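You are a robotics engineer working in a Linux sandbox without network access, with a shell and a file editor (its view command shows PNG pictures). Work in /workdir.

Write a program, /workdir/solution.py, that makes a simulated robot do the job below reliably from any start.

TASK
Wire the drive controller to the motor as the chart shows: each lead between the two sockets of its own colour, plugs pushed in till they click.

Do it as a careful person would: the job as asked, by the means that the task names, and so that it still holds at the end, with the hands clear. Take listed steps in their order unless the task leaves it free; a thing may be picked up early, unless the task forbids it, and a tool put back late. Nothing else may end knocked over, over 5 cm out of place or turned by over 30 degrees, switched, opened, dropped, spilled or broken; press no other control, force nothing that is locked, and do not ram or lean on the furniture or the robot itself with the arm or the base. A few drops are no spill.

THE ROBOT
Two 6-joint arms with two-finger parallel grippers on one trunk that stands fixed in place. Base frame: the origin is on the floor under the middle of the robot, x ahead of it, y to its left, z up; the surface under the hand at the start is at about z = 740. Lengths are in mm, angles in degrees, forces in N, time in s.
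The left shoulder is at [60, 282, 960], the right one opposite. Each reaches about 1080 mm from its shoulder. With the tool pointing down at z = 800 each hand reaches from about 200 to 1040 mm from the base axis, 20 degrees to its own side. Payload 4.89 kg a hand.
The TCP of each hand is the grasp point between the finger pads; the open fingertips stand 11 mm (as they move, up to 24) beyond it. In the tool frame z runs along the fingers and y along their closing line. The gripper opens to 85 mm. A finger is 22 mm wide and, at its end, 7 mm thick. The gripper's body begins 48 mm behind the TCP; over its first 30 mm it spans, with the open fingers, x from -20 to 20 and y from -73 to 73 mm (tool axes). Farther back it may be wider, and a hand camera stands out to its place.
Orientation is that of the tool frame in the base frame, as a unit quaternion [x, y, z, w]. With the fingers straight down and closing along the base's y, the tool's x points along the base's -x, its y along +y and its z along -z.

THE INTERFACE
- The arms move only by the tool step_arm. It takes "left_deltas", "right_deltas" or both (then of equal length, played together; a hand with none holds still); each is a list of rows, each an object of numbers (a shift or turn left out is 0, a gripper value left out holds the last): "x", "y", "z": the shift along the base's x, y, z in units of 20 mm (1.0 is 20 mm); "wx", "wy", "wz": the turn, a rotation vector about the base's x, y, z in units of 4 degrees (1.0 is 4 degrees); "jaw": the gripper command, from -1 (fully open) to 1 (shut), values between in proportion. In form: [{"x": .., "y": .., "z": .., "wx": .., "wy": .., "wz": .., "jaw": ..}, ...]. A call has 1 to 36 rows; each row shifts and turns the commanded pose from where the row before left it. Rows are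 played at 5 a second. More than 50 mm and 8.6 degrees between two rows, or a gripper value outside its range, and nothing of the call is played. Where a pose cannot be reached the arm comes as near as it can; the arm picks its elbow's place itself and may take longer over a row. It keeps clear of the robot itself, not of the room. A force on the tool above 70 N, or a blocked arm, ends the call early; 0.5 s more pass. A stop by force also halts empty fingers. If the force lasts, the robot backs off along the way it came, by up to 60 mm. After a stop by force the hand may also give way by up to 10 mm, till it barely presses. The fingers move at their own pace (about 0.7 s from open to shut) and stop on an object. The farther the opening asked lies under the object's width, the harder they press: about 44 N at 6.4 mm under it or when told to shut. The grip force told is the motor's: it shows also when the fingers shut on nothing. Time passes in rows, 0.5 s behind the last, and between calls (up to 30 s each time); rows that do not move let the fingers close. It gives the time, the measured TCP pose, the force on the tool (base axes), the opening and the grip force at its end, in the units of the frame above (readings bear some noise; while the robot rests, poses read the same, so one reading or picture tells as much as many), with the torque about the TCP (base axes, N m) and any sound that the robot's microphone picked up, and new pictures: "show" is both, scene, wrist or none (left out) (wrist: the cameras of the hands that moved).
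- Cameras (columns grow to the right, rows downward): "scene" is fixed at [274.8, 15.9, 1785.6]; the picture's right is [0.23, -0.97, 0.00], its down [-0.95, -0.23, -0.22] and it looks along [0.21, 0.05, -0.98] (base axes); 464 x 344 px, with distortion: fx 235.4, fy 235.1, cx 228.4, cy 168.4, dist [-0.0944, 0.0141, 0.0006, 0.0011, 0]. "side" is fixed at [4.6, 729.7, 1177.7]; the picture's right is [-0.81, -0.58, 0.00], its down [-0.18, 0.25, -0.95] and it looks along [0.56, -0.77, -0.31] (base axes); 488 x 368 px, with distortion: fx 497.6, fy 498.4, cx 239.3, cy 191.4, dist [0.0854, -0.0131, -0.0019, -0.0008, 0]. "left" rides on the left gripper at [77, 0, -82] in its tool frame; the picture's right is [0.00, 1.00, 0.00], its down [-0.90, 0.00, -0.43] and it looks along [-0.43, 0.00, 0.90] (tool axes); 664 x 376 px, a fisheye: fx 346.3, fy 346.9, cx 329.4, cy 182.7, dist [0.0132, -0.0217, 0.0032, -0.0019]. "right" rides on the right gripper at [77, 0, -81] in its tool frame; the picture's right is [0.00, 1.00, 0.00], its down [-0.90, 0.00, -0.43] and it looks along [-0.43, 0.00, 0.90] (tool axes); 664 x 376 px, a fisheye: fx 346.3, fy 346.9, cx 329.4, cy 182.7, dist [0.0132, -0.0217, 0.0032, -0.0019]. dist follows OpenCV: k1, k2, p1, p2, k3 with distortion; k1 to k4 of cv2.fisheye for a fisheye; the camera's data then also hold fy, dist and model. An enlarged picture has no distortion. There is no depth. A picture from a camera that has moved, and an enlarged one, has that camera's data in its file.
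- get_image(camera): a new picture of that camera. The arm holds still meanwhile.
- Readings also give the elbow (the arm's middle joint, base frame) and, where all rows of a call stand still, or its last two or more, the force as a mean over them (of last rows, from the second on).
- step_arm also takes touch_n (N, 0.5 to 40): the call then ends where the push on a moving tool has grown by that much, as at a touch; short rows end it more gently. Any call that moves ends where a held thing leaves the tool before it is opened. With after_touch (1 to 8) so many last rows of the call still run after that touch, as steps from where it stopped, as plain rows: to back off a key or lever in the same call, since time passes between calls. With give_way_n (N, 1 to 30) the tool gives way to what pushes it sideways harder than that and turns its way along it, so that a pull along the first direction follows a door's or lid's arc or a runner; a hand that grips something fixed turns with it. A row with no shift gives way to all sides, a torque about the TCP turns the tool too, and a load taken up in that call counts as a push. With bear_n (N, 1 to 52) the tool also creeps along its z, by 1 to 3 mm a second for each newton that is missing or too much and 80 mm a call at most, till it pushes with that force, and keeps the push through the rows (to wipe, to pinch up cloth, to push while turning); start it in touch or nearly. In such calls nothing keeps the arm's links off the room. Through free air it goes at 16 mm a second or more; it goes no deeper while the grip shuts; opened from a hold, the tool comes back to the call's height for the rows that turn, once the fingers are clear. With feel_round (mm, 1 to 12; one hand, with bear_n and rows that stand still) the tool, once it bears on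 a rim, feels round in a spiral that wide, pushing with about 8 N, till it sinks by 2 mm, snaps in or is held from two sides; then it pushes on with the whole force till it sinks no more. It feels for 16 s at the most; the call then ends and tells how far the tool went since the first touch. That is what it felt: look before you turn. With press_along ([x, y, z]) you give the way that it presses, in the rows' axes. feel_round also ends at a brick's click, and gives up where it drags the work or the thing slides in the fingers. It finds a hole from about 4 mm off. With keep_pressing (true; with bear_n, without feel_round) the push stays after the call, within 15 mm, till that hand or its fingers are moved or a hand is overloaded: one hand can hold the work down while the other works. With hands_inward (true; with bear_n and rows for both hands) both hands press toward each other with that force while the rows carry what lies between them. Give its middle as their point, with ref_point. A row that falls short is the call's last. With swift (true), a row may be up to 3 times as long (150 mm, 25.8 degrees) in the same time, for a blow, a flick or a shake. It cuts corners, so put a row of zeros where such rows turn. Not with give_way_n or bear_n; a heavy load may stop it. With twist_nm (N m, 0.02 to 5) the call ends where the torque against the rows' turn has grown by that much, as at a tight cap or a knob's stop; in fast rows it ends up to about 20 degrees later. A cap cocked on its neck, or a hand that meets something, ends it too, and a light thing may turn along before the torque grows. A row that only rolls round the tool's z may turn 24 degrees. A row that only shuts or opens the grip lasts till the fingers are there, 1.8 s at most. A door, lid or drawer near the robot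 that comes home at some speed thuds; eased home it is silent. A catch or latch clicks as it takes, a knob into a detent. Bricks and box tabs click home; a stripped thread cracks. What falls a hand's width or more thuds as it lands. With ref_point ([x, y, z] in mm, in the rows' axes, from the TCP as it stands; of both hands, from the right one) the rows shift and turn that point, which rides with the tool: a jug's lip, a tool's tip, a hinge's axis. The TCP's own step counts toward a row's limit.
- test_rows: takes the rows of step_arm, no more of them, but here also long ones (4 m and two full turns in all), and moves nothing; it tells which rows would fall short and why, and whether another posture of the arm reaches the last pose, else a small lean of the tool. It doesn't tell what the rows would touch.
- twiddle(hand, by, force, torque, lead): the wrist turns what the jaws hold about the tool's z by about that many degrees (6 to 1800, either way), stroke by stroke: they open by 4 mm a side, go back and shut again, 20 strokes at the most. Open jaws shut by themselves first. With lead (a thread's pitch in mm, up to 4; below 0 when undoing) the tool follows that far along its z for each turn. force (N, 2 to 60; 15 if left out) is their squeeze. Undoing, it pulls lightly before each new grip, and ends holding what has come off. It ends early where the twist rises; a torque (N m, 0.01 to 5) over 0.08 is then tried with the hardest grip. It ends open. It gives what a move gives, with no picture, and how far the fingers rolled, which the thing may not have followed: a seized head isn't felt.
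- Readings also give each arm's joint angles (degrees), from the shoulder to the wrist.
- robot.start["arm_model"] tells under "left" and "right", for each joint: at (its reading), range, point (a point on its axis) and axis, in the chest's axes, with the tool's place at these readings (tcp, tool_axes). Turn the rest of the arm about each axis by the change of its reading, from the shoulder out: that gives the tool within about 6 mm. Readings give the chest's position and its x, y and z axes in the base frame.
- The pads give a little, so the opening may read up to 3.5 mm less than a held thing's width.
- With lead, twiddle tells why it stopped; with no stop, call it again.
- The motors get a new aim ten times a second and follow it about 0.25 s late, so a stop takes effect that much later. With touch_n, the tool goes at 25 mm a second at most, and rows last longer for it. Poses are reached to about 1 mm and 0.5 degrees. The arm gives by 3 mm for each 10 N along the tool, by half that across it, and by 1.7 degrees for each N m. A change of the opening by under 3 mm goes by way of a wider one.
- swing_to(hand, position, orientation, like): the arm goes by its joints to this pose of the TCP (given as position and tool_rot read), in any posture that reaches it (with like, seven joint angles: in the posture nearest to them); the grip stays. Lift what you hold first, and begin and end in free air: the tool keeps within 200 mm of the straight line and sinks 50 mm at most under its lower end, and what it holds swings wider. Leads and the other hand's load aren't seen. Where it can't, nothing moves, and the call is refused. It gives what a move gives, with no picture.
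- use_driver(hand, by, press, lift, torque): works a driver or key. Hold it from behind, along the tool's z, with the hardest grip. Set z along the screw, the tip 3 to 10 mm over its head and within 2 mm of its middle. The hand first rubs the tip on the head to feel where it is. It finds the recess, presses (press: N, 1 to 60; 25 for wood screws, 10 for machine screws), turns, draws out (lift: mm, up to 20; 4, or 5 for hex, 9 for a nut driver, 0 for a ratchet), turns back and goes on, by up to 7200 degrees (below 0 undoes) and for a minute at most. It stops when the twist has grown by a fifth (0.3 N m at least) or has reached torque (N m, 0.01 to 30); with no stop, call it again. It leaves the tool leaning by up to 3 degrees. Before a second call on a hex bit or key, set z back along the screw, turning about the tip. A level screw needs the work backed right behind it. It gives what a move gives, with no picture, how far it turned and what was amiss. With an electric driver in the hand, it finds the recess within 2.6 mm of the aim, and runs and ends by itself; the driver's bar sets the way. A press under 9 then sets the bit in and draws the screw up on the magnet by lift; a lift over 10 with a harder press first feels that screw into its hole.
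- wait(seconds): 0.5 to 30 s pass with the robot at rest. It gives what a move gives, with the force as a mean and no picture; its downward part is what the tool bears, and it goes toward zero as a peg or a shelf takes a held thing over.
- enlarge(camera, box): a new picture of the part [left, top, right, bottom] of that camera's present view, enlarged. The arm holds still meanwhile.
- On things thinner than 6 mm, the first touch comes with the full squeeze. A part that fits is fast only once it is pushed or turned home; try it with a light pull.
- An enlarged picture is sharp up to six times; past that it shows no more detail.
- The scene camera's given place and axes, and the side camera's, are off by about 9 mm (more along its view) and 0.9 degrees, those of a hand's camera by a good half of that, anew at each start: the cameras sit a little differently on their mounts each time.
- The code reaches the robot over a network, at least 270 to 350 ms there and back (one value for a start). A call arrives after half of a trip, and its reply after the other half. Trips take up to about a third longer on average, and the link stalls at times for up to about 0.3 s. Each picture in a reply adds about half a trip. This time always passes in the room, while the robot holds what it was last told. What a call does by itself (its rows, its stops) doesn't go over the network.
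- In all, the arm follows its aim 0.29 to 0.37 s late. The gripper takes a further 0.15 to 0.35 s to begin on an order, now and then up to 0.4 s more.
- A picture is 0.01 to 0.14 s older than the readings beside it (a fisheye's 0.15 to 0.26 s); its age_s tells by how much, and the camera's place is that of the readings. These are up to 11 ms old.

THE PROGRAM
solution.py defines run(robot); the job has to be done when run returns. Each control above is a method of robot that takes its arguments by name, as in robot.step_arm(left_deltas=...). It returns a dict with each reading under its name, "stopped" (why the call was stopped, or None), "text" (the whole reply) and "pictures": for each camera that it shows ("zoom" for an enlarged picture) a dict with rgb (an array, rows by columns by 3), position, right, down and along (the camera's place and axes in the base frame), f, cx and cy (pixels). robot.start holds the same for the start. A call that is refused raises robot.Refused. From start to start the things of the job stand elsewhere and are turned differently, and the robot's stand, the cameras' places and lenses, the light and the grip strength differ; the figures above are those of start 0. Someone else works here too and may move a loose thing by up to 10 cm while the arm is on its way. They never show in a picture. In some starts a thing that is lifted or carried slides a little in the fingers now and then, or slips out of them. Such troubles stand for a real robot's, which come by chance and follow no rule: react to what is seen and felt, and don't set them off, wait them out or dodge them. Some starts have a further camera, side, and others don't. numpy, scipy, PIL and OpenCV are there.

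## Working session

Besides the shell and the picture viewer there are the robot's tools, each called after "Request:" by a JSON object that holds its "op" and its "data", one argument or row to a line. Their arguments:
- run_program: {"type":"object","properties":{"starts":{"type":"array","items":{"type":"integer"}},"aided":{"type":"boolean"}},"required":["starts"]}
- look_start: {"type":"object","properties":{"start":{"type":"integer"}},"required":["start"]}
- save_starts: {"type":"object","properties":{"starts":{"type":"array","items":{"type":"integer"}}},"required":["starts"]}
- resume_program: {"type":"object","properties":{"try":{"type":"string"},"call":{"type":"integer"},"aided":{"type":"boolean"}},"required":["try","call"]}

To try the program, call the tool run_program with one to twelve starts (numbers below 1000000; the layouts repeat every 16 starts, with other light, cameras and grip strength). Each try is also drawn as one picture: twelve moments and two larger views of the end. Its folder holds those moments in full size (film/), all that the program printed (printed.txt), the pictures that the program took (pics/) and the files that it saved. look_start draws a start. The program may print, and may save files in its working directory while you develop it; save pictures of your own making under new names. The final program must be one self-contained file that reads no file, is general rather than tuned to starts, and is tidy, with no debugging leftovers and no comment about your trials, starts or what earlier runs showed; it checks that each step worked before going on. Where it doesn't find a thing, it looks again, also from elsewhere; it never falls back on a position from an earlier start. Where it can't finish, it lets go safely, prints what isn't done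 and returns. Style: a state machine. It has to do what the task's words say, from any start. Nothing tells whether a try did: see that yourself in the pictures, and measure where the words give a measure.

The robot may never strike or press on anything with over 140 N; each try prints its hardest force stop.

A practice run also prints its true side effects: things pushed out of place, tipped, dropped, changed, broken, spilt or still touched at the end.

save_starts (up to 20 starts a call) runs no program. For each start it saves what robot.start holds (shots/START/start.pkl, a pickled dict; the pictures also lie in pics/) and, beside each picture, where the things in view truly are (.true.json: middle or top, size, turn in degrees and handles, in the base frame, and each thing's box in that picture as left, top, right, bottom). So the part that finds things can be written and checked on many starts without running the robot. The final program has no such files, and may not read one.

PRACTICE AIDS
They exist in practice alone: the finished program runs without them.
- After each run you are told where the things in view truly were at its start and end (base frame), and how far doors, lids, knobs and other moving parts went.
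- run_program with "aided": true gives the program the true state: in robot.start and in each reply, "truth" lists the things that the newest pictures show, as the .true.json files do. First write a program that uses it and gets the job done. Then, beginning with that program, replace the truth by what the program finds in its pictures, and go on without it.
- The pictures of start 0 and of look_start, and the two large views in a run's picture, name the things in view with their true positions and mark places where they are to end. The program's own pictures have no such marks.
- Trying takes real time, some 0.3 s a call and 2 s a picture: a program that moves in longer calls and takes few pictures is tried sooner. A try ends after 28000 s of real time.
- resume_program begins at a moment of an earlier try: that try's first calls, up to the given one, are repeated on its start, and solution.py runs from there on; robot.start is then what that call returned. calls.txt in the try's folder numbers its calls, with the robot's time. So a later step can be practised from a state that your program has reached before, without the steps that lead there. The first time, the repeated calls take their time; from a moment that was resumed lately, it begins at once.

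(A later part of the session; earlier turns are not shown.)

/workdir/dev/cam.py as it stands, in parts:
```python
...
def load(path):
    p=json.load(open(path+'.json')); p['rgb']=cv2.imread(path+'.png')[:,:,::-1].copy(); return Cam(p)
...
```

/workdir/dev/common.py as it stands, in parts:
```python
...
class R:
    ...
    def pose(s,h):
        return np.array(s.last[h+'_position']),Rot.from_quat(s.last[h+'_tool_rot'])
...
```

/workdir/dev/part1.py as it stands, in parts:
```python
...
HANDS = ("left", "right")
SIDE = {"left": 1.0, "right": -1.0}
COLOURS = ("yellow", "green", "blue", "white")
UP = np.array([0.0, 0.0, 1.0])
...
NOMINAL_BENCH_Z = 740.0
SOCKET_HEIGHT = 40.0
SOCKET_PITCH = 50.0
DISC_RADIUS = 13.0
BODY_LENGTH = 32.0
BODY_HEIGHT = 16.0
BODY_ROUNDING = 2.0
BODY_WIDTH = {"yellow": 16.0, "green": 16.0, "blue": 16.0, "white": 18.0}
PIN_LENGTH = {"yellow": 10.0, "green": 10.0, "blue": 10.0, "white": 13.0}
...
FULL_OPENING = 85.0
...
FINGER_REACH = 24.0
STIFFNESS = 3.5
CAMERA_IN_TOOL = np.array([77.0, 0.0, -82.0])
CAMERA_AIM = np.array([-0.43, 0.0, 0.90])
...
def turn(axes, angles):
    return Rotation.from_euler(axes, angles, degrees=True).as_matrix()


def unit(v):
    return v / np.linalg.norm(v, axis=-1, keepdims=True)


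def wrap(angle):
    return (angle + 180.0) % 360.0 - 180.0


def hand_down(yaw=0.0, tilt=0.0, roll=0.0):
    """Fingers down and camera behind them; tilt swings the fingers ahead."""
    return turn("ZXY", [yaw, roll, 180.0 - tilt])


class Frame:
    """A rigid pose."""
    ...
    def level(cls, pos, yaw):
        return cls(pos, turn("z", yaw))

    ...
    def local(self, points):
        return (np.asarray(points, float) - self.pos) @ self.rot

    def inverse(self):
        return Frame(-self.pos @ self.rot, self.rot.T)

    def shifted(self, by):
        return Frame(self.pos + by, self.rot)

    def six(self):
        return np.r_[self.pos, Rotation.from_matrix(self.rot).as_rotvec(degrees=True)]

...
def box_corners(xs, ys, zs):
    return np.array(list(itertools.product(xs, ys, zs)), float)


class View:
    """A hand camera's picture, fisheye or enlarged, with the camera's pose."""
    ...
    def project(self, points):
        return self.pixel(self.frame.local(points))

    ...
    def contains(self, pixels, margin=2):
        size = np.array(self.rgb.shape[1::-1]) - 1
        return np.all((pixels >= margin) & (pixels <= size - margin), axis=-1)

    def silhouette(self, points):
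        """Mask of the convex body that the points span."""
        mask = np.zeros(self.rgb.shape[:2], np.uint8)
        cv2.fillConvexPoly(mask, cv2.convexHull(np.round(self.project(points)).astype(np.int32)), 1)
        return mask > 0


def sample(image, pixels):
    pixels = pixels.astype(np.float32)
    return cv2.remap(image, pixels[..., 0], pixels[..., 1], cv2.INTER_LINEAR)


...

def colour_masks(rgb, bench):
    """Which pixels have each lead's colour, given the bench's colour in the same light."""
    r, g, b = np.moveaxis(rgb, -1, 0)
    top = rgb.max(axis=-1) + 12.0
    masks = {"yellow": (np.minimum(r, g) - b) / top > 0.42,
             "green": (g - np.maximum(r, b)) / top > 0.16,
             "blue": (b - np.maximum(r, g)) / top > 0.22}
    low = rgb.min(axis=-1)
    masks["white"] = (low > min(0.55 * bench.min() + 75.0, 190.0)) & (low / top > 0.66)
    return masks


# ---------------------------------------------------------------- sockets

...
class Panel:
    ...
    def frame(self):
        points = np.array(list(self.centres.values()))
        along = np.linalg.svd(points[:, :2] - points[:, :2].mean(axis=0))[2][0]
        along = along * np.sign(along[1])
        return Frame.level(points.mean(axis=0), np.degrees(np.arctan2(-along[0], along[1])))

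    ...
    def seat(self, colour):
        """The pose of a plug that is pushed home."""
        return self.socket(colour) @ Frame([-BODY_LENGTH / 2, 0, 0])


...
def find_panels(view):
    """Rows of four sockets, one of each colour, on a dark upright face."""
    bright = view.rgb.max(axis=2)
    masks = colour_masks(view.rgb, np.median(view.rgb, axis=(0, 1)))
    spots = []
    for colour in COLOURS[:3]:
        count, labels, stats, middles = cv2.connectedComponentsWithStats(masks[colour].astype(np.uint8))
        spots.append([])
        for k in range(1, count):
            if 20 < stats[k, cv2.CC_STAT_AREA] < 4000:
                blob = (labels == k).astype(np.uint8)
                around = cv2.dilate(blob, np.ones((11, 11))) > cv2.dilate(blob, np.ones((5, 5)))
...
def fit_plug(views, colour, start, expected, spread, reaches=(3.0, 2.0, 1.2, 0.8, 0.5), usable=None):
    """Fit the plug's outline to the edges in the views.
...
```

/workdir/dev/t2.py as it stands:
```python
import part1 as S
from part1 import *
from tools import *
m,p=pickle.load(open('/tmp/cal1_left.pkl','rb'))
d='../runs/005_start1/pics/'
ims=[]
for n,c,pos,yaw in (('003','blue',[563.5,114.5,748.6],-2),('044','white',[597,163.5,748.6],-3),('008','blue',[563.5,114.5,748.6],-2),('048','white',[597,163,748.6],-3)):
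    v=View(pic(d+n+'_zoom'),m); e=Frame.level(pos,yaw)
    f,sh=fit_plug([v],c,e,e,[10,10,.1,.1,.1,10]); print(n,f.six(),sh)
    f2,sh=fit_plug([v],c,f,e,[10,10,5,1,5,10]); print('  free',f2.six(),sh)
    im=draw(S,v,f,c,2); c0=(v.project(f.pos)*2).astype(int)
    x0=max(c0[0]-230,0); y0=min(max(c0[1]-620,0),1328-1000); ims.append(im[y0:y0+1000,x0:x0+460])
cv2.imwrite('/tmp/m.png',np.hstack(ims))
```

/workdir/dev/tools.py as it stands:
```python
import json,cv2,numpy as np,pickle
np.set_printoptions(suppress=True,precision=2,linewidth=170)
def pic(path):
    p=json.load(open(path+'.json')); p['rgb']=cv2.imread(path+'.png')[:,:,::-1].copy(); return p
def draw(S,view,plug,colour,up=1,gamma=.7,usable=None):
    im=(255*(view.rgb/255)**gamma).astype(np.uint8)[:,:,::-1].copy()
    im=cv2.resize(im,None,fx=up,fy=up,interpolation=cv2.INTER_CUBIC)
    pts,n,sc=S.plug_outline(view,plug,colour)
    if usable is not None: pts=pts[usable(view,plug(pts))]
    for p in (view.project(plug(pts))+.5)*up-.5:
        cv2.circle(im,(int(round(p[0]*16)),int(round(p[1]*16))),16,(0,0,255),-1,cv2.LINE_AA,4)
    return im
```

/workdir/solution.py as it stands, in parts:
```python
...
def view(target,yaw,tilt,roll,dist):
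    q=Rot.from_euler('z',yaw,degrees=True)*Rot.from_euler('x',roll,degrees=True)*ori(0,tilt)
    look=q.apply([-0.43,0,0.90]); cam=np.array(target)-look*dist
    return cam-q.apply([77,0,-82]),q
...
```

View /tmp/m.png

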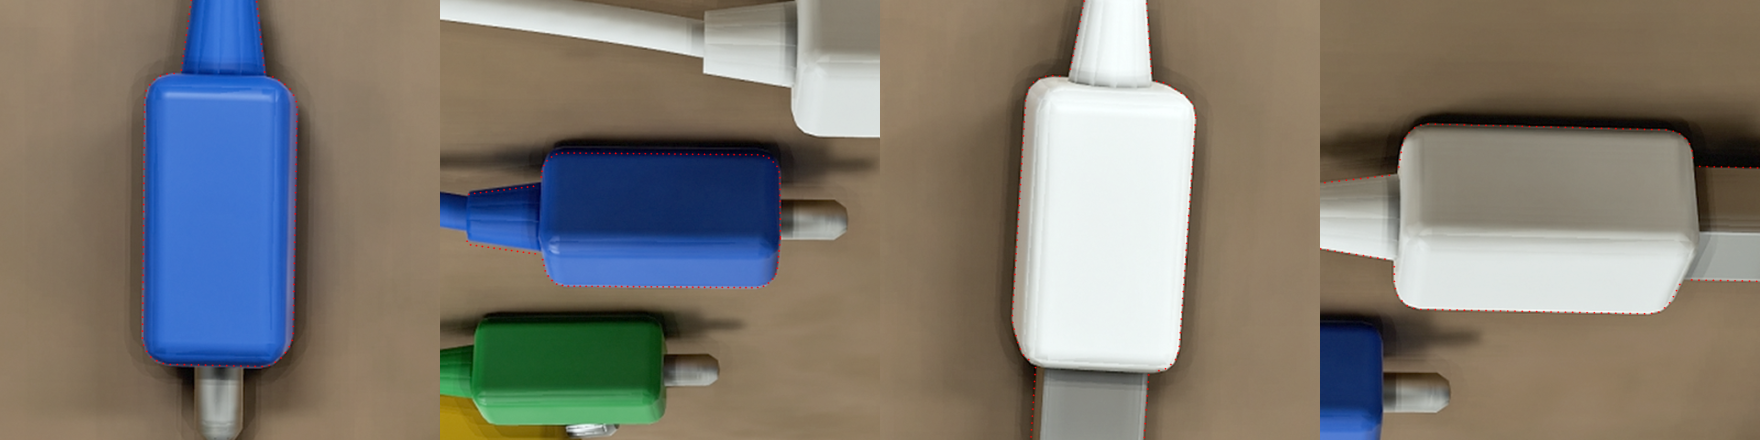

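```bash
cd /workdir/dev; sed -i 's/^BODY_LENGTH = 32.0/BODY_LENGTH = 31.7/; s/^BODY_ROUNDING = 2.0/BODY_ROUNDING = 2.8/; s/^SLEEVE_RADII = .*/SLEEVE_RADII = (4.75, 3.4)/' part1.py; python3 t2.py
cat > part2.py <<'EOF'


# ---------------------------------------------------------------- the bench in front of the units

def finger_boxes(tool, opening):
    """Corner points of the boxes that hold the fingers and their links."""
    inner = opening / 2 - 2.0
    for side in (-1, 1):
        yield tool(box_corners((-14, 14), (side * inner, side * (inner + 18)), (-35, FINGER_REACH)))
        yield tool(box_corners((-22, 22), (side * (inner - 12), side * 78), (-55, -18)))


@dataclass
class Plug:
    colour: str
    pose: Frame
    score: float = 0.0


class BenchMap:
    """A top view of the bench, as labels: a lead's colour, bare, or unseen."""

    BARE, UNSEEN = len(COLOURS), len(COLOURS) + 1

    def __init__(self, low, high, z, cell):
        self.low, self.z, self.cell = np.array(low, float), z, cell
        xs, ys = (np.arange(a, b, cell) for a, b in zip(low, high))
        x, y = np.meshgrid(xs, ys, indexing="ij")
        self.points = np.stack([x, y, np.full_like(x, z)], axis=-1)
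        self.labels = np.full(x.shape, self.UNSEEN, np.uint8)
        self.slant = np.full(x.shape, np.inf)

    def add(self, view, hidden=()):
        """Take from the view all that it sees from more steeply above than the views before."""
        blocked = np.zeros(view.rgb.shape[:2], bool)
        for body in hidden:
            blocked |= view.silhouette(body)
        pixels = view.project(self.points)
        seen = view.contains(pixels) & (sample(blocked.astype(np.float32), pixels) < 0.01)
        if not seen.any():
            return
        rgb = sample(view.rgb, pixels)
        slant = np.linalg.norm(self.points[..., :2] - view.frame.pos[:2], axis=-1) / (view.frame.pos[2] - self.z)
        bench = np.median(rgb[seen & (slant <= np.median(slant[seen]))], axis=0)
        labels = np.full_like(self.labels, self.BARE)
        for colour, mask in colour_masks(rgb, bench).items():
            labels[mask] = COLOURS.index(colour)
        better = seen & (slant < self.slant)
        self.labels[better], self.slant[better] = labels[better], slant[better]

    def at(self, points):
        index = np.round((np.asarray(points)[..., :2] - self.low) / self.cell).astype(int)
        inside = np.all((index >= 0) & (index < self.labels.shape), axis=-1)
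        index = np.clip(index, 0, np.array(self.labels.shape) - 1)
        return np.where(inside, self.labels[index[..., 0], index[..., 1]], self.UNSEEN)

    def patch(self, frame, xs, ys):
        """The labels in a rectangle given in a frame, one for each square millimetre."""
        x, y = np.meshgrid(np.arange(xs[0] + 0.5, xs[1]), np.arange(min(ys) + 0.5, max(ys)), indexing="ij")
        return self.at(frame(np.stack([x, y, np.zeros_like(x)], axis=-1)))

    def find_plugs(self, colour):
        """Loose plugs of this colour, the best match first."""
        own = self.labels == COLOURS.index(colour)
        side = int(round(8.0 / self.cell))
        dense = cv2.blur(own.astype(np.float32), (side, side)) > 0.9
        count, _, stats, middles = cv2.connectedComponentsWithStats(dense.astype(np.uint8))
        plugs = []
        for k in range(1, count):
            if 8 < stats[k, cv2.CC_STAT_AREA] * self.cell ** 2 < 1500:
                plug = self._match(colour, self.low + middles[k][::-1] * self.cell)
                if plug.score > 0.55:
                    plugs.append(plug)
        plugs.sort(key=lambda p: -p.score)
        return [p for k, p in enumerate(plugs) if all(np.linalg.norm(p.pose.pos - q.pose.pos) > 18 for q in plugs[:k])]

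    def _match(self, colour, near):
        """The best placing of a plug's footprint (body, cable behind, nothing around) near a point."""
        x, y = np.meshgrid(np.arange(-40.0, 40.1, 2), np.arange(-16.0, 16.1, 2), indexing="ij")
        front = BODY_LENGTH / 2 + (PIN_LENGTH[colour] if colour == "white" else 0)
        zones = [((abs(x) <= 14) & (abs(y) <= 6), 1.0),
                 ((x <= -20) & (x >= -32) & (abs(y) <= 1), 0.4),
                 ((x <= -24) & (x >= -34) & (abs(y) >= 6) & (abs(y) <= 10), -0.3),
                 ((abs(x) <= 14) & (abs(y) >= 12), -0.8),
                 ((x >= front + 5) & (x <= front + 11) & (abs(y) <= 6), -0.5)]
        weights = sum(zone * weight / zone.sum() for zone, weight in zones)
        spots, weights = np.c_[x[weights != 0], y[weights != 0]], weights[weights != 0]
        value = np.full(self.UNSEEN + 1, 0.4)
        value[[COLOURS.index(colour), self.BARE]] = 1.0, 0.0
        shifts = near + np.array(list(itertools.product(np.arange(-12.0, 12.1, 1.5), repeat=2)))
        best = (-np.inf, near, 0.0)
        for yaw in range(-180, 180, 5):
            scores = value[self.at(shifts[:, None] + spots @ turn("z", yaw)[:2, :2].T)] @ weights / 1.4
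            best = max(best, (scores.max(), shifts[scores.argmax()], yaw), key=lambda b: b[0])
        return Plug(colour, Frame.level([*best[1], self.z], best[2]), best[0])
EOF
cat > t4.py <<'EOF'
exec(open('part1.py').read()+open('part2.py').read())
from tools import *
import glob,time,sys
def tool(o,h): return Frame(o[h+'_position'],Rotation.from_quat(o[h+'_tool_rot']).as_matrix())
PAL=np.array([[0,220,255],[0,170,0],[255,60,0],[255,255,255],[60,60,60],[0,0,0]],np.uint8)
ims=[]
for f in sorted(glob.glob('../runs/006*/log.pkl')):
    log=pickle.load(open(f,'rb')); s=f.split('/')[2]
    fx=np.mean([p.frame.pos[0] for p in find_panels(View(log[0][2]['pictures']['left']))])
    o=log[1][2]; t=time.time()
    M=BenchMap([fx-340,-560],[fx-8,440],748.,1.)
    for h in HANDS: M.add(View(o['pictures'][h]),finger_boxes(tool(o,h),85))
    out=[]
    for c in COLOURS:
        T=[x for x in o['truth'] if x['name']==c+' plug']
        for p in M.find_plugs(c):
            tt=min(T,key=lambda x:np.linalg.norm(p.pose.pos-x['centre']))
            out.append('%s %.2f d%.0f a%.0f'%(c[0],p.score,np.linalg.norm(p.pose.pos-tt['centre']),wrap(p.pose.yaw-tt['yaw']-90)))
    print(s,'|'.join(out),round(time.time()-t,1))
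    ims.append(PAL[M.labels[:332,:1000]][::-1,::-1])
cv2.imwrite('/tmp/m.png',cv2.resize(np.vstack([np.hstack(ims[i:i+3]) for i in range(0,12,3)]),None,fx=.55,fy=.55,interpolation=cv2.INTER_AREA))
EOF
python3 t4.py
```

```text
003 [563.83 115.07 748.58   0.     0.    -1.93] 1.0
  free [564.39 115.07 747.4    0.01  -1.3   -1.93] 1.0
044 [597.15 164.6  748.58   0.     0.    -3.37] 0.8815789222717285
  free [597.35 164.62 747.91   0.28   5.8   -3.22] 0.9399999976158142
008 [563.76 114.91 748.59  -0.    -0.    -2.34] 0.4359310269355774
  free [565.88 115.03 745.16  -0.19  -3.29  -2.28] 0.8985112905502319
048 [596.81 163.15 748.58   0.    -0.    -3.53] 0.6495726704597473
  free [598.44 163.27 745.87  -0.22  -3.99  -3.37] 0.9495798349380493
006_start0 y 0.99 d5 a-1|y 0.99 d2 a4|y 0.63 d101 a79|y 0.60 d102 a-81|g 1.00 d3 a-4|g 0.99 d8 a-3|g 0.73 d100 a37|g 0.70 d84 a-19|b 1.00 d8 a-4|b 0.99 d3 a-4|b 0.78 d146 a166|b 0.76 d120 a31|w 1.00 d4 a-4|w 1.00 d5 a-4|w 0.68 d194 a-24|w 0.56 d207 a-89 12.5
006_start10 y 0.95 d6 a2|y 0.93 d3 a-3|y 0.67 d60 a-28|g 1.00 d1 a1|g 0.99 d5 a-1|g 0.66 d182 a-89|g 0.57 d104 a44|b 0.99 d6 a1|b 0.97 d3 a1|b 0.65 d65 a-14|w 1.00 d3 a4|w 1.00 d3 a-1|w 0.68 d278 a79 12.3
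006_start11 y 0.99 d2 a-2|y 0.95 d3 a-2|g 1.00 d6 a-3|g 0.99 d3 a-1|g 0.62 d188 a-91|g 0.57 d82 a169|b 1.00 d3 a-3|b 1.00 d6 a-7|w 1.00 d4 a-6|w 1.00 d8 a-1|w 0.74 d191 a-126|w 0.61 d220 a89|w 0.57 d276 a104 11.0
006_start12 y 1.00 d3 a-5|y 0.98 d4 a5|g 0.99 d4 a-5|g 0.92 d9 a5|g 0.62 d27 a160|b 0.96 d4 a-2|b 0.95 d7 a-2|b 0.60 d253 a103|b 0.59 d69 a-12|b 0.57 d30 a158|b 0.56 d212 a93|w 1.00 d7 a0|w 0.88 d3 a-5 9.7
006_start13 y 1.00 d6 a0|y 0.92 d5 a0|y 0.67 d90 a-65|g 1.00 d8 a-5|g 0.99 d3 a0|g 0.62 d55 a-165|b 0.99 d5 a1|b 0.99 d6 a1|b 0.56 d58 a-164|w 1.00 d8 a-1|w 0.99 d7 a-1 7.7
006_start14 y 0.99 d11 a-3|y 0.98 d9 a0|y 0.72 d70 a-28|y 0.69 d110 a127|y 0.68 d144 a-113|g 1.00 d9 a-4|g 1.00 d6 a-3|b 1.00 d8 a-3|b 1.00 d7 a-3|b 0.69 d127 a22|w 1.00 d9 a-7|w 1.00 d11 a-2 10.4
006_start2 y 1.00 d8 a-2|y 0.70 d74 a38|y 0.64 d63 a-177|y 0.64 d22 a-152|g 1.00 d7 a-1|g 0.69 d19 a-153|b 1.00 d5 a-3|b 1.00 d7 a-6|w 1.00 d6 a-3|w 0.89 d4 a2|w 0.68 d341 a92 8.7
006_start4 y 1.00 d1 a-2|y 0.72 d66 a178|y 0.67 d57 a178|y 0.64 d116 a-97|g 0.99 d4 a-3|g 0.77 d7 a-3|g 0.66 d186 a77|g 0.62 d183 a107|b 1.00 d5 a1|b 1.00 d2 a-3|w 1.00 d4 a-1|w 0.90 d4 a4|w 0.81 d283 a104|w 0.58 d221 a-76 13.6
006_start5 y 0.89 d8 a3|y 0.80 d85 a-52|y 0.70 d61 a173|g 1.00 d9 a-4|g 1.00 d1 a-4|b 1.00 d9 a-4|b 1.00 d2 a-4|w 1.00 d11 a-1|w 1.00 d5 a-5|w 0.67 d353 a-105|w 0.55 d252 a79 8.6
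006_start6 y 0.99 d5 a-6|y 0.83 d8 a11|y 0.72 d40 a11|g 1.00 d8 a-1|g 0.99 d3 a1|b 1.00 d7 a-3|b 0.98 d4 a0|b 0.63 d145 a27|w 1.00 d7 a-6|w 0.97 d9 a-1 8.8
006_start7 y 1.00 d3 a-2|y 0.71 d77 a48|y 0.69 d19 a-7|y 0.67 d63 a178|y 0.64 d121 a78|y 0.60 d100 a123|g 1.00 d4 a-4|g 0.69 d19 a5|b 1.00 d3 a-7|b 1.00 d7 a-3|w 1.00 d2 a-3|w 0.90 d4 a2 7.6
006_start9 y 1.00 d5 a-2|y 0.68 d27 a-2|g 1.00 d5 a-1|g 0.90 d8 a0|b 1.00 d7 a0|b 0.97 d2 a0|b 0.70 d175 a-75|b 0.68 d246 a-90|b 0.64 d252 a85|b 0.63 d223 a95|w 1.00 d2 a-2|w 1.00 d2 a-5|w 0.68 d351 a-90 7.4
```

View /tmp/m.png

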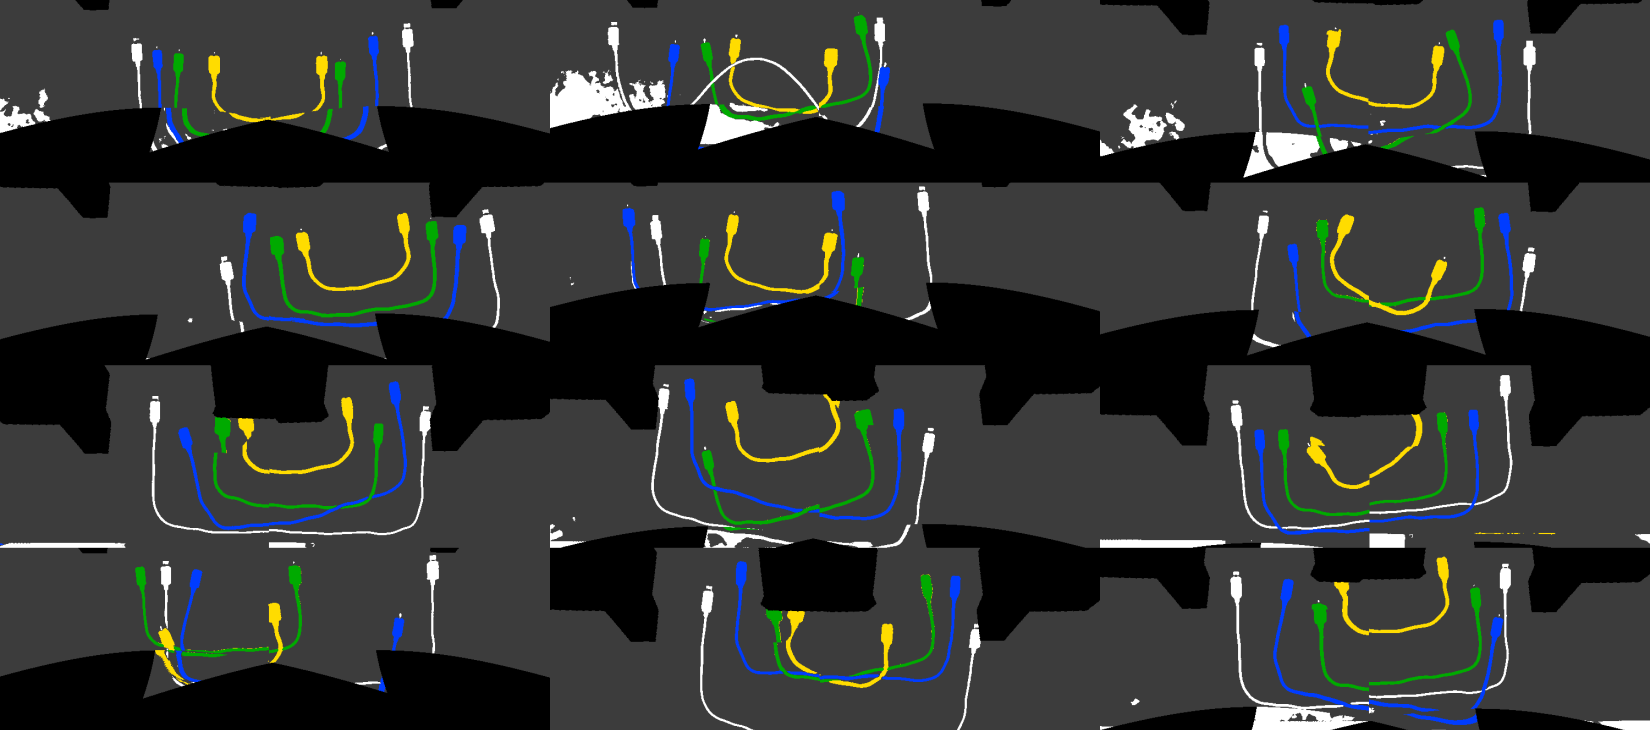

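```bash
cd /workdir/dev; python3 - <<'EOF'
s=open('part1.py').read()
a=s.index('def colour_masks'); b=s.index('# ---------------------------------------------------------------- sockets')
s=s[:a]+'''def colour_masks(rgb, window=31):
    """Which pixels have each lead's colour. White things are narrower than the window."""
    r, g, b = np.moveaxis(rgb, -1, 0)
    low, top = rgb.min(axis=-1), rgb.max(axis=-1) + 12.0
    ground = cv2.morphologyEx(cv2.blur(low, (3, 3)), cv2.MORPH_OPEN, np.ones((window, window), np.uint8))
    return {"yellow": (np.minimum(r, g) - b) / top > 0.46,
            "green": (g - np.maximum(r, b)) / top > 0.18,
            "blue": (b - np.maximum(r, g)) / top > 0.24,
            "white": (low > 1.15 * ground + 38.0) & (low / top > 0.66)}


'''+s[b:]
s=s.replace("colour_masks(view.rgb, np.median(view.rgb, axis=(0, 1)))","colour_masks(view.rgb)")
open('part1.py','w').write(s)
s=open('part2.py').read()
s=s.replace('''        if not seen.any():
            return
        rgb = sample(view.rgb, pixels)
''','''        rgb = sample(view.rgb, np.clip(pixels, 0, np.array(blocked.shape[::-1]) - 1))
''').replace('''        bench = np.median(rgb[seen & (slant <= np.median(slant[seen]))], axis=0)
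''','').replace("colour_masks(rgb, bench)","colour_masks(rgb, round(33 / self.cell))")
s=s.replace("8.0 / self.cell","10.0 / self.cell").replace("plug.score > 0.55","plug.score > 0.7")
s=s.replace("np.arange(-12.0, 12.1, 1.5)","np.arange(-10.0, 10.1, 2.0)").replace("range(-180, 180, 5)","range(-180, 180, 6)")
open('part2.py','w').write(s)
EOF
python3 t4.py
cat > part3.py <<'EOF'


# ---------------------------------------------------------------- the robot

class Arms:
    """The robot's calls, in terms of poses; keeps the last readings and what was heard."""

    def __init__(self, robot):
        self.robot = robot
        self.reading = robot.start
        self.mounts = {hand: Frame() for hand in HANDS}
        self.heard = ""

    def tool(self, hand):
        return Frame(self.reading[f"{hand}_position"], Rotation.from_quat(self.reading[f"{hand}_tool_rot"]).as_matrix())

    def force(self, hand):
        return np.array(self.reading.get(f"{hand}_mean force") or self.reading[f"{hand}_ft_force"], float)

    def opening(self, hand):
        return self.reading[f"{hand}_gripper_width"]

    def view(self, hand):
        """The picture that came with the last move."""
        return View(self.reading["pictures"][hand], self.mounts[hand])

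    def look(self, hand):
        return View(self.robot.get_image(camera=hand)["pictures"][hand], self.mounts[hand])

    def zoom(self, hand, wide, point, span):
        """An enlarged picture, span mm wide at the point; `wide` is a plain view from the same pose."""
        size = np.array(wide.rgb.shape[1::-1])
        half = int(np.clip(0.5 * span * wide.focal[0] / np.linalg.norm(point - wide.frame.pos), 56, size[1] // 2))
        u, v = np.clip(np.round(wide.project(point)), half, size - half).astype(int).tolist()
        reply = self.robot.enlarge(camera=hand, box=[u - half, v - half, u + half, v + half])
        return View(reply["pictures"]["zoom"], self.mounts[hand])

    def play(self, rows, show=False, **options):
        """Play rows for one hand or both; returns why the robot stopped early, if it did."""
        count = len(next(iter(rows.values())))
        for first in range(0, count, 36):
            part = {f"{hand}_deltas": hand_rows[first:first + 36] for hand, hand_rows in rows.items()}
            if show and first + 36 >= count:
                part["show"] = "wrist"
            self.reading = self.robot.step_arm(**part, **options)
            self.heard += str(self.reading.get("heard") or "")
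            if self.reading["stopped"]:
                break
        return self.reading["stopped"]

    def move(self, paths, speed=160.0, opening=None, settle=2, **options):
        """Move hands along lists of poses, all with the same number of legs."""
        rows = {hand: [] for hand in paths}
        poses = {hand: [self.tool(hand), *path] for hand, path in paths.items()}
        for leg in range(len(next(iter(paths.values())))):
            steps = {hand: Frame(p[leg + 1].pos - p[leg].pos, p[leg + 1].rot @ p[leg].rot.T).six()
                     for hand, p in poses.items()}
            count = int(max(max(np.linalg.norm(s[:3]) / (speed / 5), np.linalg.norm(s[3:]) / 7.0)
                            for s in steps.values())) + 1
            for hand, step in steps.items():
                rows[hand] += [self._row(step / count)] * count
        for hand in rows:
            rows[hand] += [self._row(np.zeros(6))] * settle
            if opening and hand in opening:
                rows[hand] = [dict(row, jaw=self._jaw(opening[hand])) for row in rows[hand]]
        return self.play(rows, **options)

    def nudge(self, hand, shift, speed=12.0, settle=2, **options):
        """Shift the commanded pose, so that a push that is on stays on."""
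        count = int(np.linalg.norm(shift) / (speed / 5)) + 1
        rows = [self._row(np.r_[shift / count, 0, 0, 0])] * count + [self._row(np.zeros(6))] * settle
        return self.play({hand: rows}, **options)

    def grip(self, hand, opening):
        self.play({hand: [{"jaw": self._jaw(opening)}]})

    @staticmethod
    def _row(step):
        return dict(zip(("x", "y", "z", "wx", "wy", "wz"), (step / [20, 20, 20, 4, 4, 4]).tolist()))

    @staticmethod
    def _jaw(opening):
        return float(np.clip(1.0 - 2.0 * opening / FULL_OPENING, -1.0, 1.0))


def looking_at(point, distance, rot):
    """The tool pose of this orientation whose camera has the point in the middle of its picture."""
    return Frame(point - rot @ (distance * CAMERA_AIM + CAMERA_IN_TOOL), rot)


# ---------------------------------------------------------------- the job

LOOKOUTS = [(420, 170, 1010, 15), (330, 200, 1010, 25), (520, 220, 1020, 20), (400, 330, 1050, 20)]
CALIBRATION_VIEWS = [(0, 22, 0, 280), (0, 18, 20, 220), (28, 30, 0, 200), (0, 36, 0, 200),
                     (-28, 30, 0, 200), (0, 18, -20, 220), (0, 2, 0, 215)]
GRIP_BACK = 4.0
HOVER_HEIGHT = 88.0
CARRY_HEIGHT = 60.0
STAND_OFF = 42.0
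LAST_GAP = 5.0
MOST_TRIES = 8


@dataclass
class Job:
    """One plug on its way into one socket."""
    hand: str
    colour: str
    plug: Frame
    grasp: Frame = None
    opening: float = 0.0
    held: Frame = None
    pushes: int = 0


class Wiring:
    """The state machine. Each state is a method that returns the next one."""

    def __init__(self, robot):
        self.arms = Arms(robot)
        self.panels = {}
        self.bench_z = NOMINAL_BENCH_Z
        self.map = None
        self.job = None
        self.done = set()
        self.tries = dict.fromkeys(itertools.product(HANDS, COLOURS), 0)

    def run(self):
        state = self.find_sockets
        while state is not None:
            trace("==", state.__name__, self.arms.reading["time"])
            state = state()

    def find_sockets(self):
        """Look ahead with both hands till the sockets of two units are seen."""
        found = []
        for x, y, z, tilt in LOOKOUTS:
            self.arms.move({h: [Frame([x, SIDE[h] * y * 1.3 - 50, z], hand_down(tilt=tilt))] for h in HANDS},
                           opening=dict.fromkeys(HANDS, FULL_OPENING), show=True)
            for hand in HANDS:
                found += [(hand, panel) for panel in find_panels(self.arms.view(hand))]
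            ys = [panel.frame.pos[1] for _, panel in found]
            if found and np.ptp(ys) > 4 * SOCKET_PITCH:
                for hand in HANDS:
                    own = [(seer != hand, k) for k, (seer, _) in enumerate(found)
                           if SIDE[hand] * (ys[k] - (min(ys) + max(ys)) / 2) > 0]
                    self.panels[hand] = found[min(own)[1]][1]
                return self.calibrate
        print("The sockets of the two units were not found.")
        return self.finish

    def calibrate(self):
        """View each unit from several sides, for its sockets' places and the camera's true mount."""
        pictures = {hand: [] for hand in HANDS}
        for further in (0.0, 40.0):
            for yaw, tilt, roll, distance in CALIBRATION_VIEWS:
                self.arms.move({h: [looking_at(p.frame.pos, distance + further, p.frame.rot @ hand_down(yaw, tilt, roll))]
                                for h, p in self.panels.items()}, settle=3, show=True)
                for hand in HANDS:
                    pictures[hand].append(self.arms.reading["pictures"][hand])
            fits = {hand: calibrate(pictures[hand], self.panels[hand]) for hand in HANDS}
            trace([(m.six(), p.frame.six(), e, [round(c[2], 1) for c in p.centres.values()]) for m, p, e in fits.values()])
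            if all(misfit < 0.5 for _, _, misfit in fits.values()):
                for hand, (mount, panel, _) in fits.items():
                    self.arms.mounts[hand], self.panels[hand] = mount, panel
                self.bench_z = np.mean([p.frame.pos[2] for p in self.panels.values()]) - SOCKET_HEIGHT
                return self.survey
        print("The sockets could not be measured.")
        return self.finish

    def survey(self):
        """Map the bench from above, and choose the plug to take next."""
        self.job = None
        if len(self.done) == len(self.tries):
            return self.finish
        self.map_bench()
        jobs = self.possible_jobs()
        if not jobs:
            return self.finish
        self.job = min(jobs, key=lambda job: self.job_cost(job, jobs))
        self.tries[self.job.hand, self.job.colour] += 1
        trace("JOB", self.job.hand, self.job.colour, [(j.hand[0] + j.colour[0], round(self.job_cost(j, jobs), 1)) for j in jobs])
        return self.aim

    def aim(self):
        """Hover over the plug, measure it closely and plan the grasp."""
        arms, job = self.arms, self.job
        hover = Frame(job.plug([-GRIP_BACK, 0, 0]), hand_down(job.plug.yaw))
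        hover.pos[2] = self.bench_z + HOVER_HEIGHT
        other = HANDS[1 - HANDS.index(job.hand)]
        arms.move({job.hand: [hover], other: [self.parking(other)]}, opening={job.hand: 40.0})
        wide = arms.look(job.hand)
        near = BenchMap(job.plug.pos[:2] - 130, job.plug.pos[:2] + 130, self.bench_z + BODY_HEIGHT / 2, 1.0)
        near.add(wide, finger_boxes(arms.tool(job.hand), arms.opening(job.hand)))
        plugs = near.find_plugs(job.colour)
        if not plugs:
            return self.survey
        rough = min(plugs, key=lambda p: np.linalg.norm(p.pose.pos - job.plug.pos)).pose
        close = arms.zoom(job.hand, wide, rough.pos, 80.0)
        job.plug, share = fit_plug([close], job.colour, rough, rough, (6, 6, 0.5, 1, 1, 10), (5, 3, 2, 1.2, 0.8, 0.5))
        trace("aim", job.plug.six(), share, truth(arms.reading, job))
        if share < 0.4:
            return self.survey
        job.opening = BODY_WIDTH[job.colour] + 9.0
        job.grasp = Frame(job.plug([-GRIP_BACK, 0, 0]), hand_down(job.plug.yaw))
        job.grasp.pos[2] = self.bench_z + FINGER_REACH + 2.0
        return self.grasp

    def grasp(self):
        """Go down around the plug and close on it."""
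        arms, job = self.arms, self.job
        arms.move({job.hand: [job.grasp.shifted(45 * UP)]}, speed=60, opening={job.hand: job.opening}, settle=1)
        stopped = arms.move({job.hand: [job.grasp]}, speed=25, settle=1, touch_n=6)
        trace("down", arms.tool(job.hand).pos - job.grasp.pos, stopped, arms.force(job.hand))
        if arms.tool(job.hand).pos[2] > job.grasp.pos[2] + 6:
            return self.let_go
        arms.grip(job.hand, 0.0)
        trace("grip", arms.opening(job.hand), arms.reading[job.hand + "_grip_force"], arms.force(job.hand))
        if abs(arms.opening(job.hand) - BODY_WIDTH[job.colour]) > 1.5:
            return self.let_go
        x, _, z = arms.tool(job.hand).local(job.plug.pos)
        job.held = Frame([x, 0, z], hand_down().T)
        return self.carry

    def carry(self):
        """Lift the plug over the other leads and bring it before its socket."""
        arms, job = self.arms, self.job
        tool, goal = arms.tool(job.hand), self.tool_before_socket(STAND_OFF)
        height = self.bench_z + CARRY_HEIGHT + job.held.pos[2]
        path = [pose.shifted((height - pose.pos[2]) * UP) for pose in (tool, goal)] + [goal]
        stopped = arms.move({job.hand: path}, speed=25, touch_n=12)
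        trace("carry", stopped, arms.force(job.hand), arms.opening(job.hand), truth(arms.reading, job))
        if stopped or not self.holds_plug():
            return self.set_down
        return self.align

    def align(self):
        """Measure the plug in the fingers and set its tip just before the hole."""
        arms, job = self.arms, self.job
        wide = arms.look(job.hand)
        tool = arms.tool(job.hand)
        close = arms.zoom(job.hand, wide, (tool @ job.held).pos, 56.0)
        plug, share = self.measure_held(close, tool)
        trace("held", job.held.pos, ((tool @ job.held).inverse() @ plug).six(), share, plug.six(), truth(arms.reading, job))
        plug = tool @ job.held
        in_camera = close.frame.inverse() @ plug
        arms.move({job.hand: [self.tool_before_socket(LAST_GAP)]}, speed=40, show=True)
        goal = self.plug_before_socket(LAST_GAP)
        error = goal.pos - (arms.view(job.hand).frame @ in_camera).pos
        trace("error", error)
        arms.nudge(job.hand, error)
        return self.insert

    def insert(self):
        """Push the plug home, in steps, till it clicks."""
        arms, job = self.arms, self.job
        socket = self.panels[job.hand].socket(job.colour)
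        ahead, pin = socket.rot[:, 0], PIN_LENGTH[job.colour]
        job.pushes += 1
        arms.heard = ""
        step = LAST_GAP + 4.0
        for _ in range(8):
            arms.nudge(job.hand, step * ahead)
            force = arms.force(job.hand) @ socket.rot
            depth = socket.local((arms.tool(job.hand) @ job.held)([BODY_LENGTH / 2 + pin, 0, 0]))[0]
            trace("push", round(step, 1), "depth", round(depth, 1), force, arms.heard, truth(arms.reading, job))
            if arms.heard:
                return self.test
            if depth < 2.0 and -force[0] > 9.0 or -force[0] > 24.0:
                break
            step = max(pin - depth, 0.0) + 1.5
        arms.nudge(job.hand, -(max(depth, 0) + 20) * ahead)
        return self.set_down

    def test(self):
        """Pull lightly; a plug that has clicked stays in."""
        arms, job = self.arms, self.job
        rot = self.panels[job.hand].frame.rot
        for _ in range(2):
            arms.nudge(job.hand, rot[:, 0] * ((arms.force(job.hand) @ rot)[0] - 5.0) / STIFFNESS)
            trace("pull", arms.force(job.hand), arms.tool(job.hand).pos, arms.heard, truth(arms.reading, job))
        self.done.add((job.hand, job.colour))
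        return self.let_go

    def set_down(self):
        """Lay what the fingers hold on the bench."""
        arms, job = self.arms, self.job
        tool = arms.tool(job.hand)
        arms.move({job.hand: [tool.shifted((self.bench_z + FINGER_REACH + 2.5 - tool.pos[2]) * UP)]}, speed=25, touch_n=6)
        return self.let_go

    def let_go(self):
        """Open the fingers a little and rise clear."""
        arms, job = self.arms, self.job
        arms.grip(job.hand, max(BODY_WIDTH[job.colour], arms.opening(job.hand)) + 9.0)
        tool = arms.tool(job.hand)
        arms.move({job.hand: [tool.shifted((self.bench_z + 110 - tool.pos[2]) * UP)]}, speed=70, settle=0)
        return self.survey

    def finish(self):
        """Take the hands away and report."""
        self.arms.move({hand: [self.parking(hand)] for hand in self.panels})
        for hand, colour in sorted(self.tries.keys() - self.done):
            print(f"Not done: the {colour} plug of the {hand} unit.")

    # -- what the states share

    def parking(self, hand):
        panel = self.panels[hand].frame.pos
        return Frame([panel[0] - 150, SIDE[hand] * max(380, SIDE[hand] * panel[1] + 110), self.bench_z + 300], hand_down())

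    def plug_before_socket(self, gap):
        job = self.job
        return self.panels[job.hand].seat(job.colour) @ Frame([-gap - PIN_LENGTH[job.colour], 0, 0])

    def tool_before_socket(self, gap):
        return self.plug_before_socket(gap) @ self.job.held.inverse()

    def holds_plug(self):
        return abs(self.arms.opening(self.job.hand) - BODY_WIDTH[self.job.colour]) < 1.5

    def measure_held(self, view, tool):
        """The held plug's pose, from those parts of its outline that the pads neither hide nor shade."""
        job = self.job
        expected = tool @ job.held

        def clear_of_pads(_, points):
            return np.abs(tool.local(points)[:, 1]) < BODY_WIDTH[job.colour] / 2 - 1.2

        return fit_plug([view], job.colour, expected, expected, (5, 1, 5, 0.5, 8, 1), usable=clear_of_pads)

    def map_bench(self):
        arms = self.arms
        rot = hand_down(tilt=-12)
        arms.move({h: [Frame(p.frame([-170, 0, 330]) - rot @ CAMERA_IN_TOOL, rot)] for h, p in self.panels.items()},
                  speed=200, opening=dict.fromkeys(HANDS, FULL_OPENING), show=True)
        left, right = (self.panels[hand].frame.pos for hand in HANDS)
        self.map = BenchMap([min(left[0], right[0]) - 380, right[1] - 330], [max(left[0], right[0]) - 4, left[1] + 330],
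                            self.bench_z + BODY_HEIGHT / 2, 1.0)
        seated = [self.panels[h].seat(c)(box_corners((-19, 19), (-12, 12), (-10, 10))) for h, c in self.done]
        for hand in HANDS:
            self.map.add(arms.view(hand), [*finger_boxes(arms.tool(hand), arms.opening(hand)), *seated])
        trace_map(self.map)

    def possible_jobs(self):
        """The loose plugs on the map, each with the socket that it belongs in."""
        jobs = []
        for colour in COLOURS:
            hands = [hand for hand in HANDS if (hand, colour) not in self.done]
            plugs = self.map.find_plugs(colour)[:len(hands)] if hands else []
            trace(colour, [(p.pose.pos[:2].round().tolist(), round(p.pose.yaw), round(p.score, 2)) for p in plugs])
            if len(plugs) == len(hands):
                plugs.sort(key=lambda p: -p.pose.pos[1])
                jobs += [Job(hand, colour, plug.pose) for hand, plug in zip(hands, plugs)]
        return [job for job in jobs if self.tries[job.hand, job.colour] < MOST_TRIES]

    def job_cost(self, job, jobs):
        """Low for a plug that lies free and whose cable will not come to lie on other loose plugs."""

        def covers(first, second):
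            start = self.panels[first.hand].seat(first.colour)([-30, 0, 0])
            line = np.linspace(start, first.plug([-120, 0, 0]), 40)
            return max(0.0, 1.0 - np.linalg.norm((line - second.plug.pos)[:, :2], axis=1).min() / 35.0)

        around = self.map.patch(job.plug, (-GRIP_BACK - 13, -GRIP_BACK + 13), (-21, 21))
        crowding = np.sum((around < BenchMap.BARE) & (around != COLOURS.index(job.colour))) / 40.0
        order = sum(covers(job, other) - covers(other, job) for other in jobs if other is not job)
        return crowding + order + 2.0 * self.tries[job.hand, job.colour]


def run(robot):
    Wiring(robot).run()
EOF
cat > devtail.py <<'EOF'


import pickle, traceback
np.set_printoptions(suppress=True, precision=2, linewidth=220)
_T = open('trace.txt', 'w')
def trace(*a):
    print(*[round(float(x), 2) if isinstance(x, (float, np.floating)) else x for x in a], file=_T, flush=True)
def truth(reading, job):
    T = [t for t in reading.get('truth') or [] if t['name'] == job.colour + ' plug']
    if not T: return ''
    t = min(T, key=lambda t: np.linalg.norm(np.array(t['centre']) - reading[job.hand + '_position']))
    return 'TRUE %s %s %s' % (t['centre'], t['yaw'] + 90, t['tilt'])
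_N = [0]
def trace_map(M):
    PAL = np.array([[0,220,255],[0,170,0],[255,60,0],[255,255,255],[60,60,60],[0,0,0]], np.uint8)
    _N[0] += 1; cv2.imwrite('map%02d.png' % _N[0], PAL[M.labels][::-1, ::-1])
class _Rec:
    def __init__(s, r): s.r = r; s.start = r.start; s.Refused = r.Refused; s.log = []
    def __getattr__(s, name):
        def f(**kw):
            o = getattr(s.r, name)(**kw)
            p = dict(o); p['pictures'] = {c: {k: v for k, v in d.items() if k != 'rgb'} for c, d in o.get('pictures', {}).items()}
            s.log.append((name, kw, p)); trace('   call', len(s.log), name, o.get('heard', ''), (o.get('stopped') or '')[:90]) if (o.get('heard') or o.get('stopped')) else None
            return o
        return f
def run(robot):
    r = _Rec(robot); w = Wiring(r)
    old = globals()['trace']
    def t(*a):
        old(*a, '@%d' % len(r.log)) if a and isinstance(a[0], str) and a[0] == '==' else old(*a)
    globals()['trace'] = t
    try: w.run()
    except Exception: trace(traceback.format_exc()); raise
    finally: pickle.dump(dict(log=r.log, mounts={h: m.six() for h, m in w.arms.mounts.items()}, panels={h: p.centres for h, p in w.panels.items()}), open('log.pkl', 'wb'))
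EOF
cat > build.sh <<'EOF'
#!/bin/bash
cd /workdir/dev
if [ "$1" = final ]; then cat part1.py part2.py part3.py | grep -v '^\s*trace\(_map\)\?(' > ../solution.py
else cat part1.py part2.py part3.py devtail.py > ../solution.py; fi
cat part1.py part2.py part3.py | grep -v '^\s*trace\(_map\)\?(' > sol.py
python3 -m py_compile ../solution.py
EOF
chmod +x build.sh; ./build.sh
```

```text
006_start0 y 0.99 d3 a-1|y 0.98 d7 a-1|g 0.99 d1 a1|g 0.98 d9 a2|b 0.99 d7 a-4|b 0.98 d2 a2|b 0.77 d129 a-22|b 0.77 d147 a164|w 1.00 d3 a-4|w 1.00 d4 a-4 3.4
006_start10 y 0.96 d3 a-4|y 0.94 d6 a1|g 0.99 d2 a3|g 0.98 d2 a1|b 0.99 d4 a6|b 0.92 d4 a0|w 0.99 d5 a-1|w 0.89 d4 a5|w 0.74 d268 a95 2.2
006_start11 y 1.00 d2 a2|y 0.96 d8 a2|g 1.00 d6 a0|g 0.99 d3 a-4|b 1.00 d1 a-3|b 1.00 d7 a-2|w 1.00 d3 a-1|w 0.99 d8 a-1 1.7
006_start12 y 1.00 d4 a2|y 0.99 d1 a-4|g 0.95 d5 a1|g 0.91 d6 a1|b 0.94 d5 a-3|b 0.94 d3 a3|w 0.96 d6 a2|w 0.78 d4 a2 1.9
006_start13 y 0.99 d7 a-2|y 0.98 d9 a-2|g 0.99 d7 a-1|g 0.97 d2 a-1|b 0.99 d6 a2|b 0.98 d5 a2|w 1.00 d9 a0|w 0.99 d6 a0 1.6
006_start14 y 0.99 d6 a-4|y 0.97 d12 a-2|g 1.00 d5 a-4|g 0.99 d2 a3|b 1.00 d2 a-2|b 0.99 d5 a-2|w 1.00 d10 a2|w 0.98 d11 a2 2.2
006_start2 y 1.00 d7 a-1|g 1.00 d5 a-2|b 1.00 d5 a0|b 1.00 d7 a-5|w 1.00 d6 a2|w 0.90 d3 a2 2.6
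006_start4 y 1.00 d2 a0|g 0.97 d6 a-1|g 0.76 d9 a5|b 1.00 d5 a1|b 1.00 d2 a-3|w 1.00 d5 a-3|w 0.92 d5 a3 3.1
006_start5 y 0.87 d6 a-1|y 0.76 d85 a-55|g 1.00 d5 a2|g 1.00 d3 a-4|b 1.00 d6 a2|b 1.00 d4 a-4|w 1.00 d12 a0|w 1.00 d5 a-5 2.5
006_start6 y 1.00 d7 a-5|y 0.81 d8 a6|g 0.99 d5 a0|g 0.99 d3 a2|b 0.99 d7 a0|b 0.97 d2 a4|w 1.00 d7 a-1|w 0.95 d8 a-1 2.2
006_start7 y 1.00 d3 a-3|g 1.00 d4 a3|b 1.00 d8 a-4|b 0.99 d3 a-3|w 1.00 d2 a1|w 0.90 d7 a1 2.1
006_start9 y 1.00 d5 a-1|y 0.74 d23 a-1|g 1.00 d5 a0|g 0.90 d8 a1|b 1.00 d7 a-2|b 0.95 d7 a-2|w 1.00 d4 a0|w 0.99 d0 a-2|w 0.71 d311 a66 2.6
```

Request:
{"op": "run_program", "data": {
  "starts": [1],
  "aided": true
}}

```text
start 1: the program ran to its end; ended at 422 s after 192 calls; force stops 0; side effects: none; picture: runs/009_start1/film.png
truly, at the start (base frame, mm): yellow lead middle [478.0, -107.0, 743.0]; yellow plug middle [525.0, 7.0, 748.0], turned -73.0 degrees; yellow plug middle [581.0, -175.0, 748.0], turned -73.0 degrees; green lead middle [443.0, -100.0, 744.0]; green plug middle [544.0, 45.0, 748.0], turned -88.0 degrees; green plug middle [563.0, -226.0, 748.0], turned -82.0 degrees; blue lead middle [440.0, -85.0, 744.0]; blue plug middle [563.0, 114.0, 748.0], turned -92.0 degrees; blue plug middle [582.0, -276.0, 748.0], turned -88.0 degrees; white lead middle [417.0, -72.0, 742.0]; white plug middle [598.0, 163.0, 748.0], turned -93.0 degrees; white plug middle [571.0, -326.0, 748.0], turned -93.0 degrees
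truly, at the end (base frame, mm): yellow lead middle [583.0, -117.0, 772.0]; yellow plug middle [647.0, 4.0, 779.0], turned -87.0 degrees; yellow plug middle [649.0, -235.0, 780.0], turned -91.0 degrees; green lead middle [533.0, -69.0, 756.0]; green plug middle [648.0, 55.0, 780.0], turned -90.0 degrees; green plug middle [647.0, -185.0, 778.0], turned -90.0 degrees; blue lead middle [524.0, -110.0, 753.0]; blue plug middle [649.0, 105.0, 780.0], turned -90.0 degrees; blue plug middle [649.0, -335.0, 780.0], turned -90.0 degrees; white lead middle [530.0, -122.0, 760.0]; white plug middle [650.0, 155.0, 780.0], turned -90.0 degrees; white plug middle [649.0, -286.0, 781.0], turned -87.0 degrees
```

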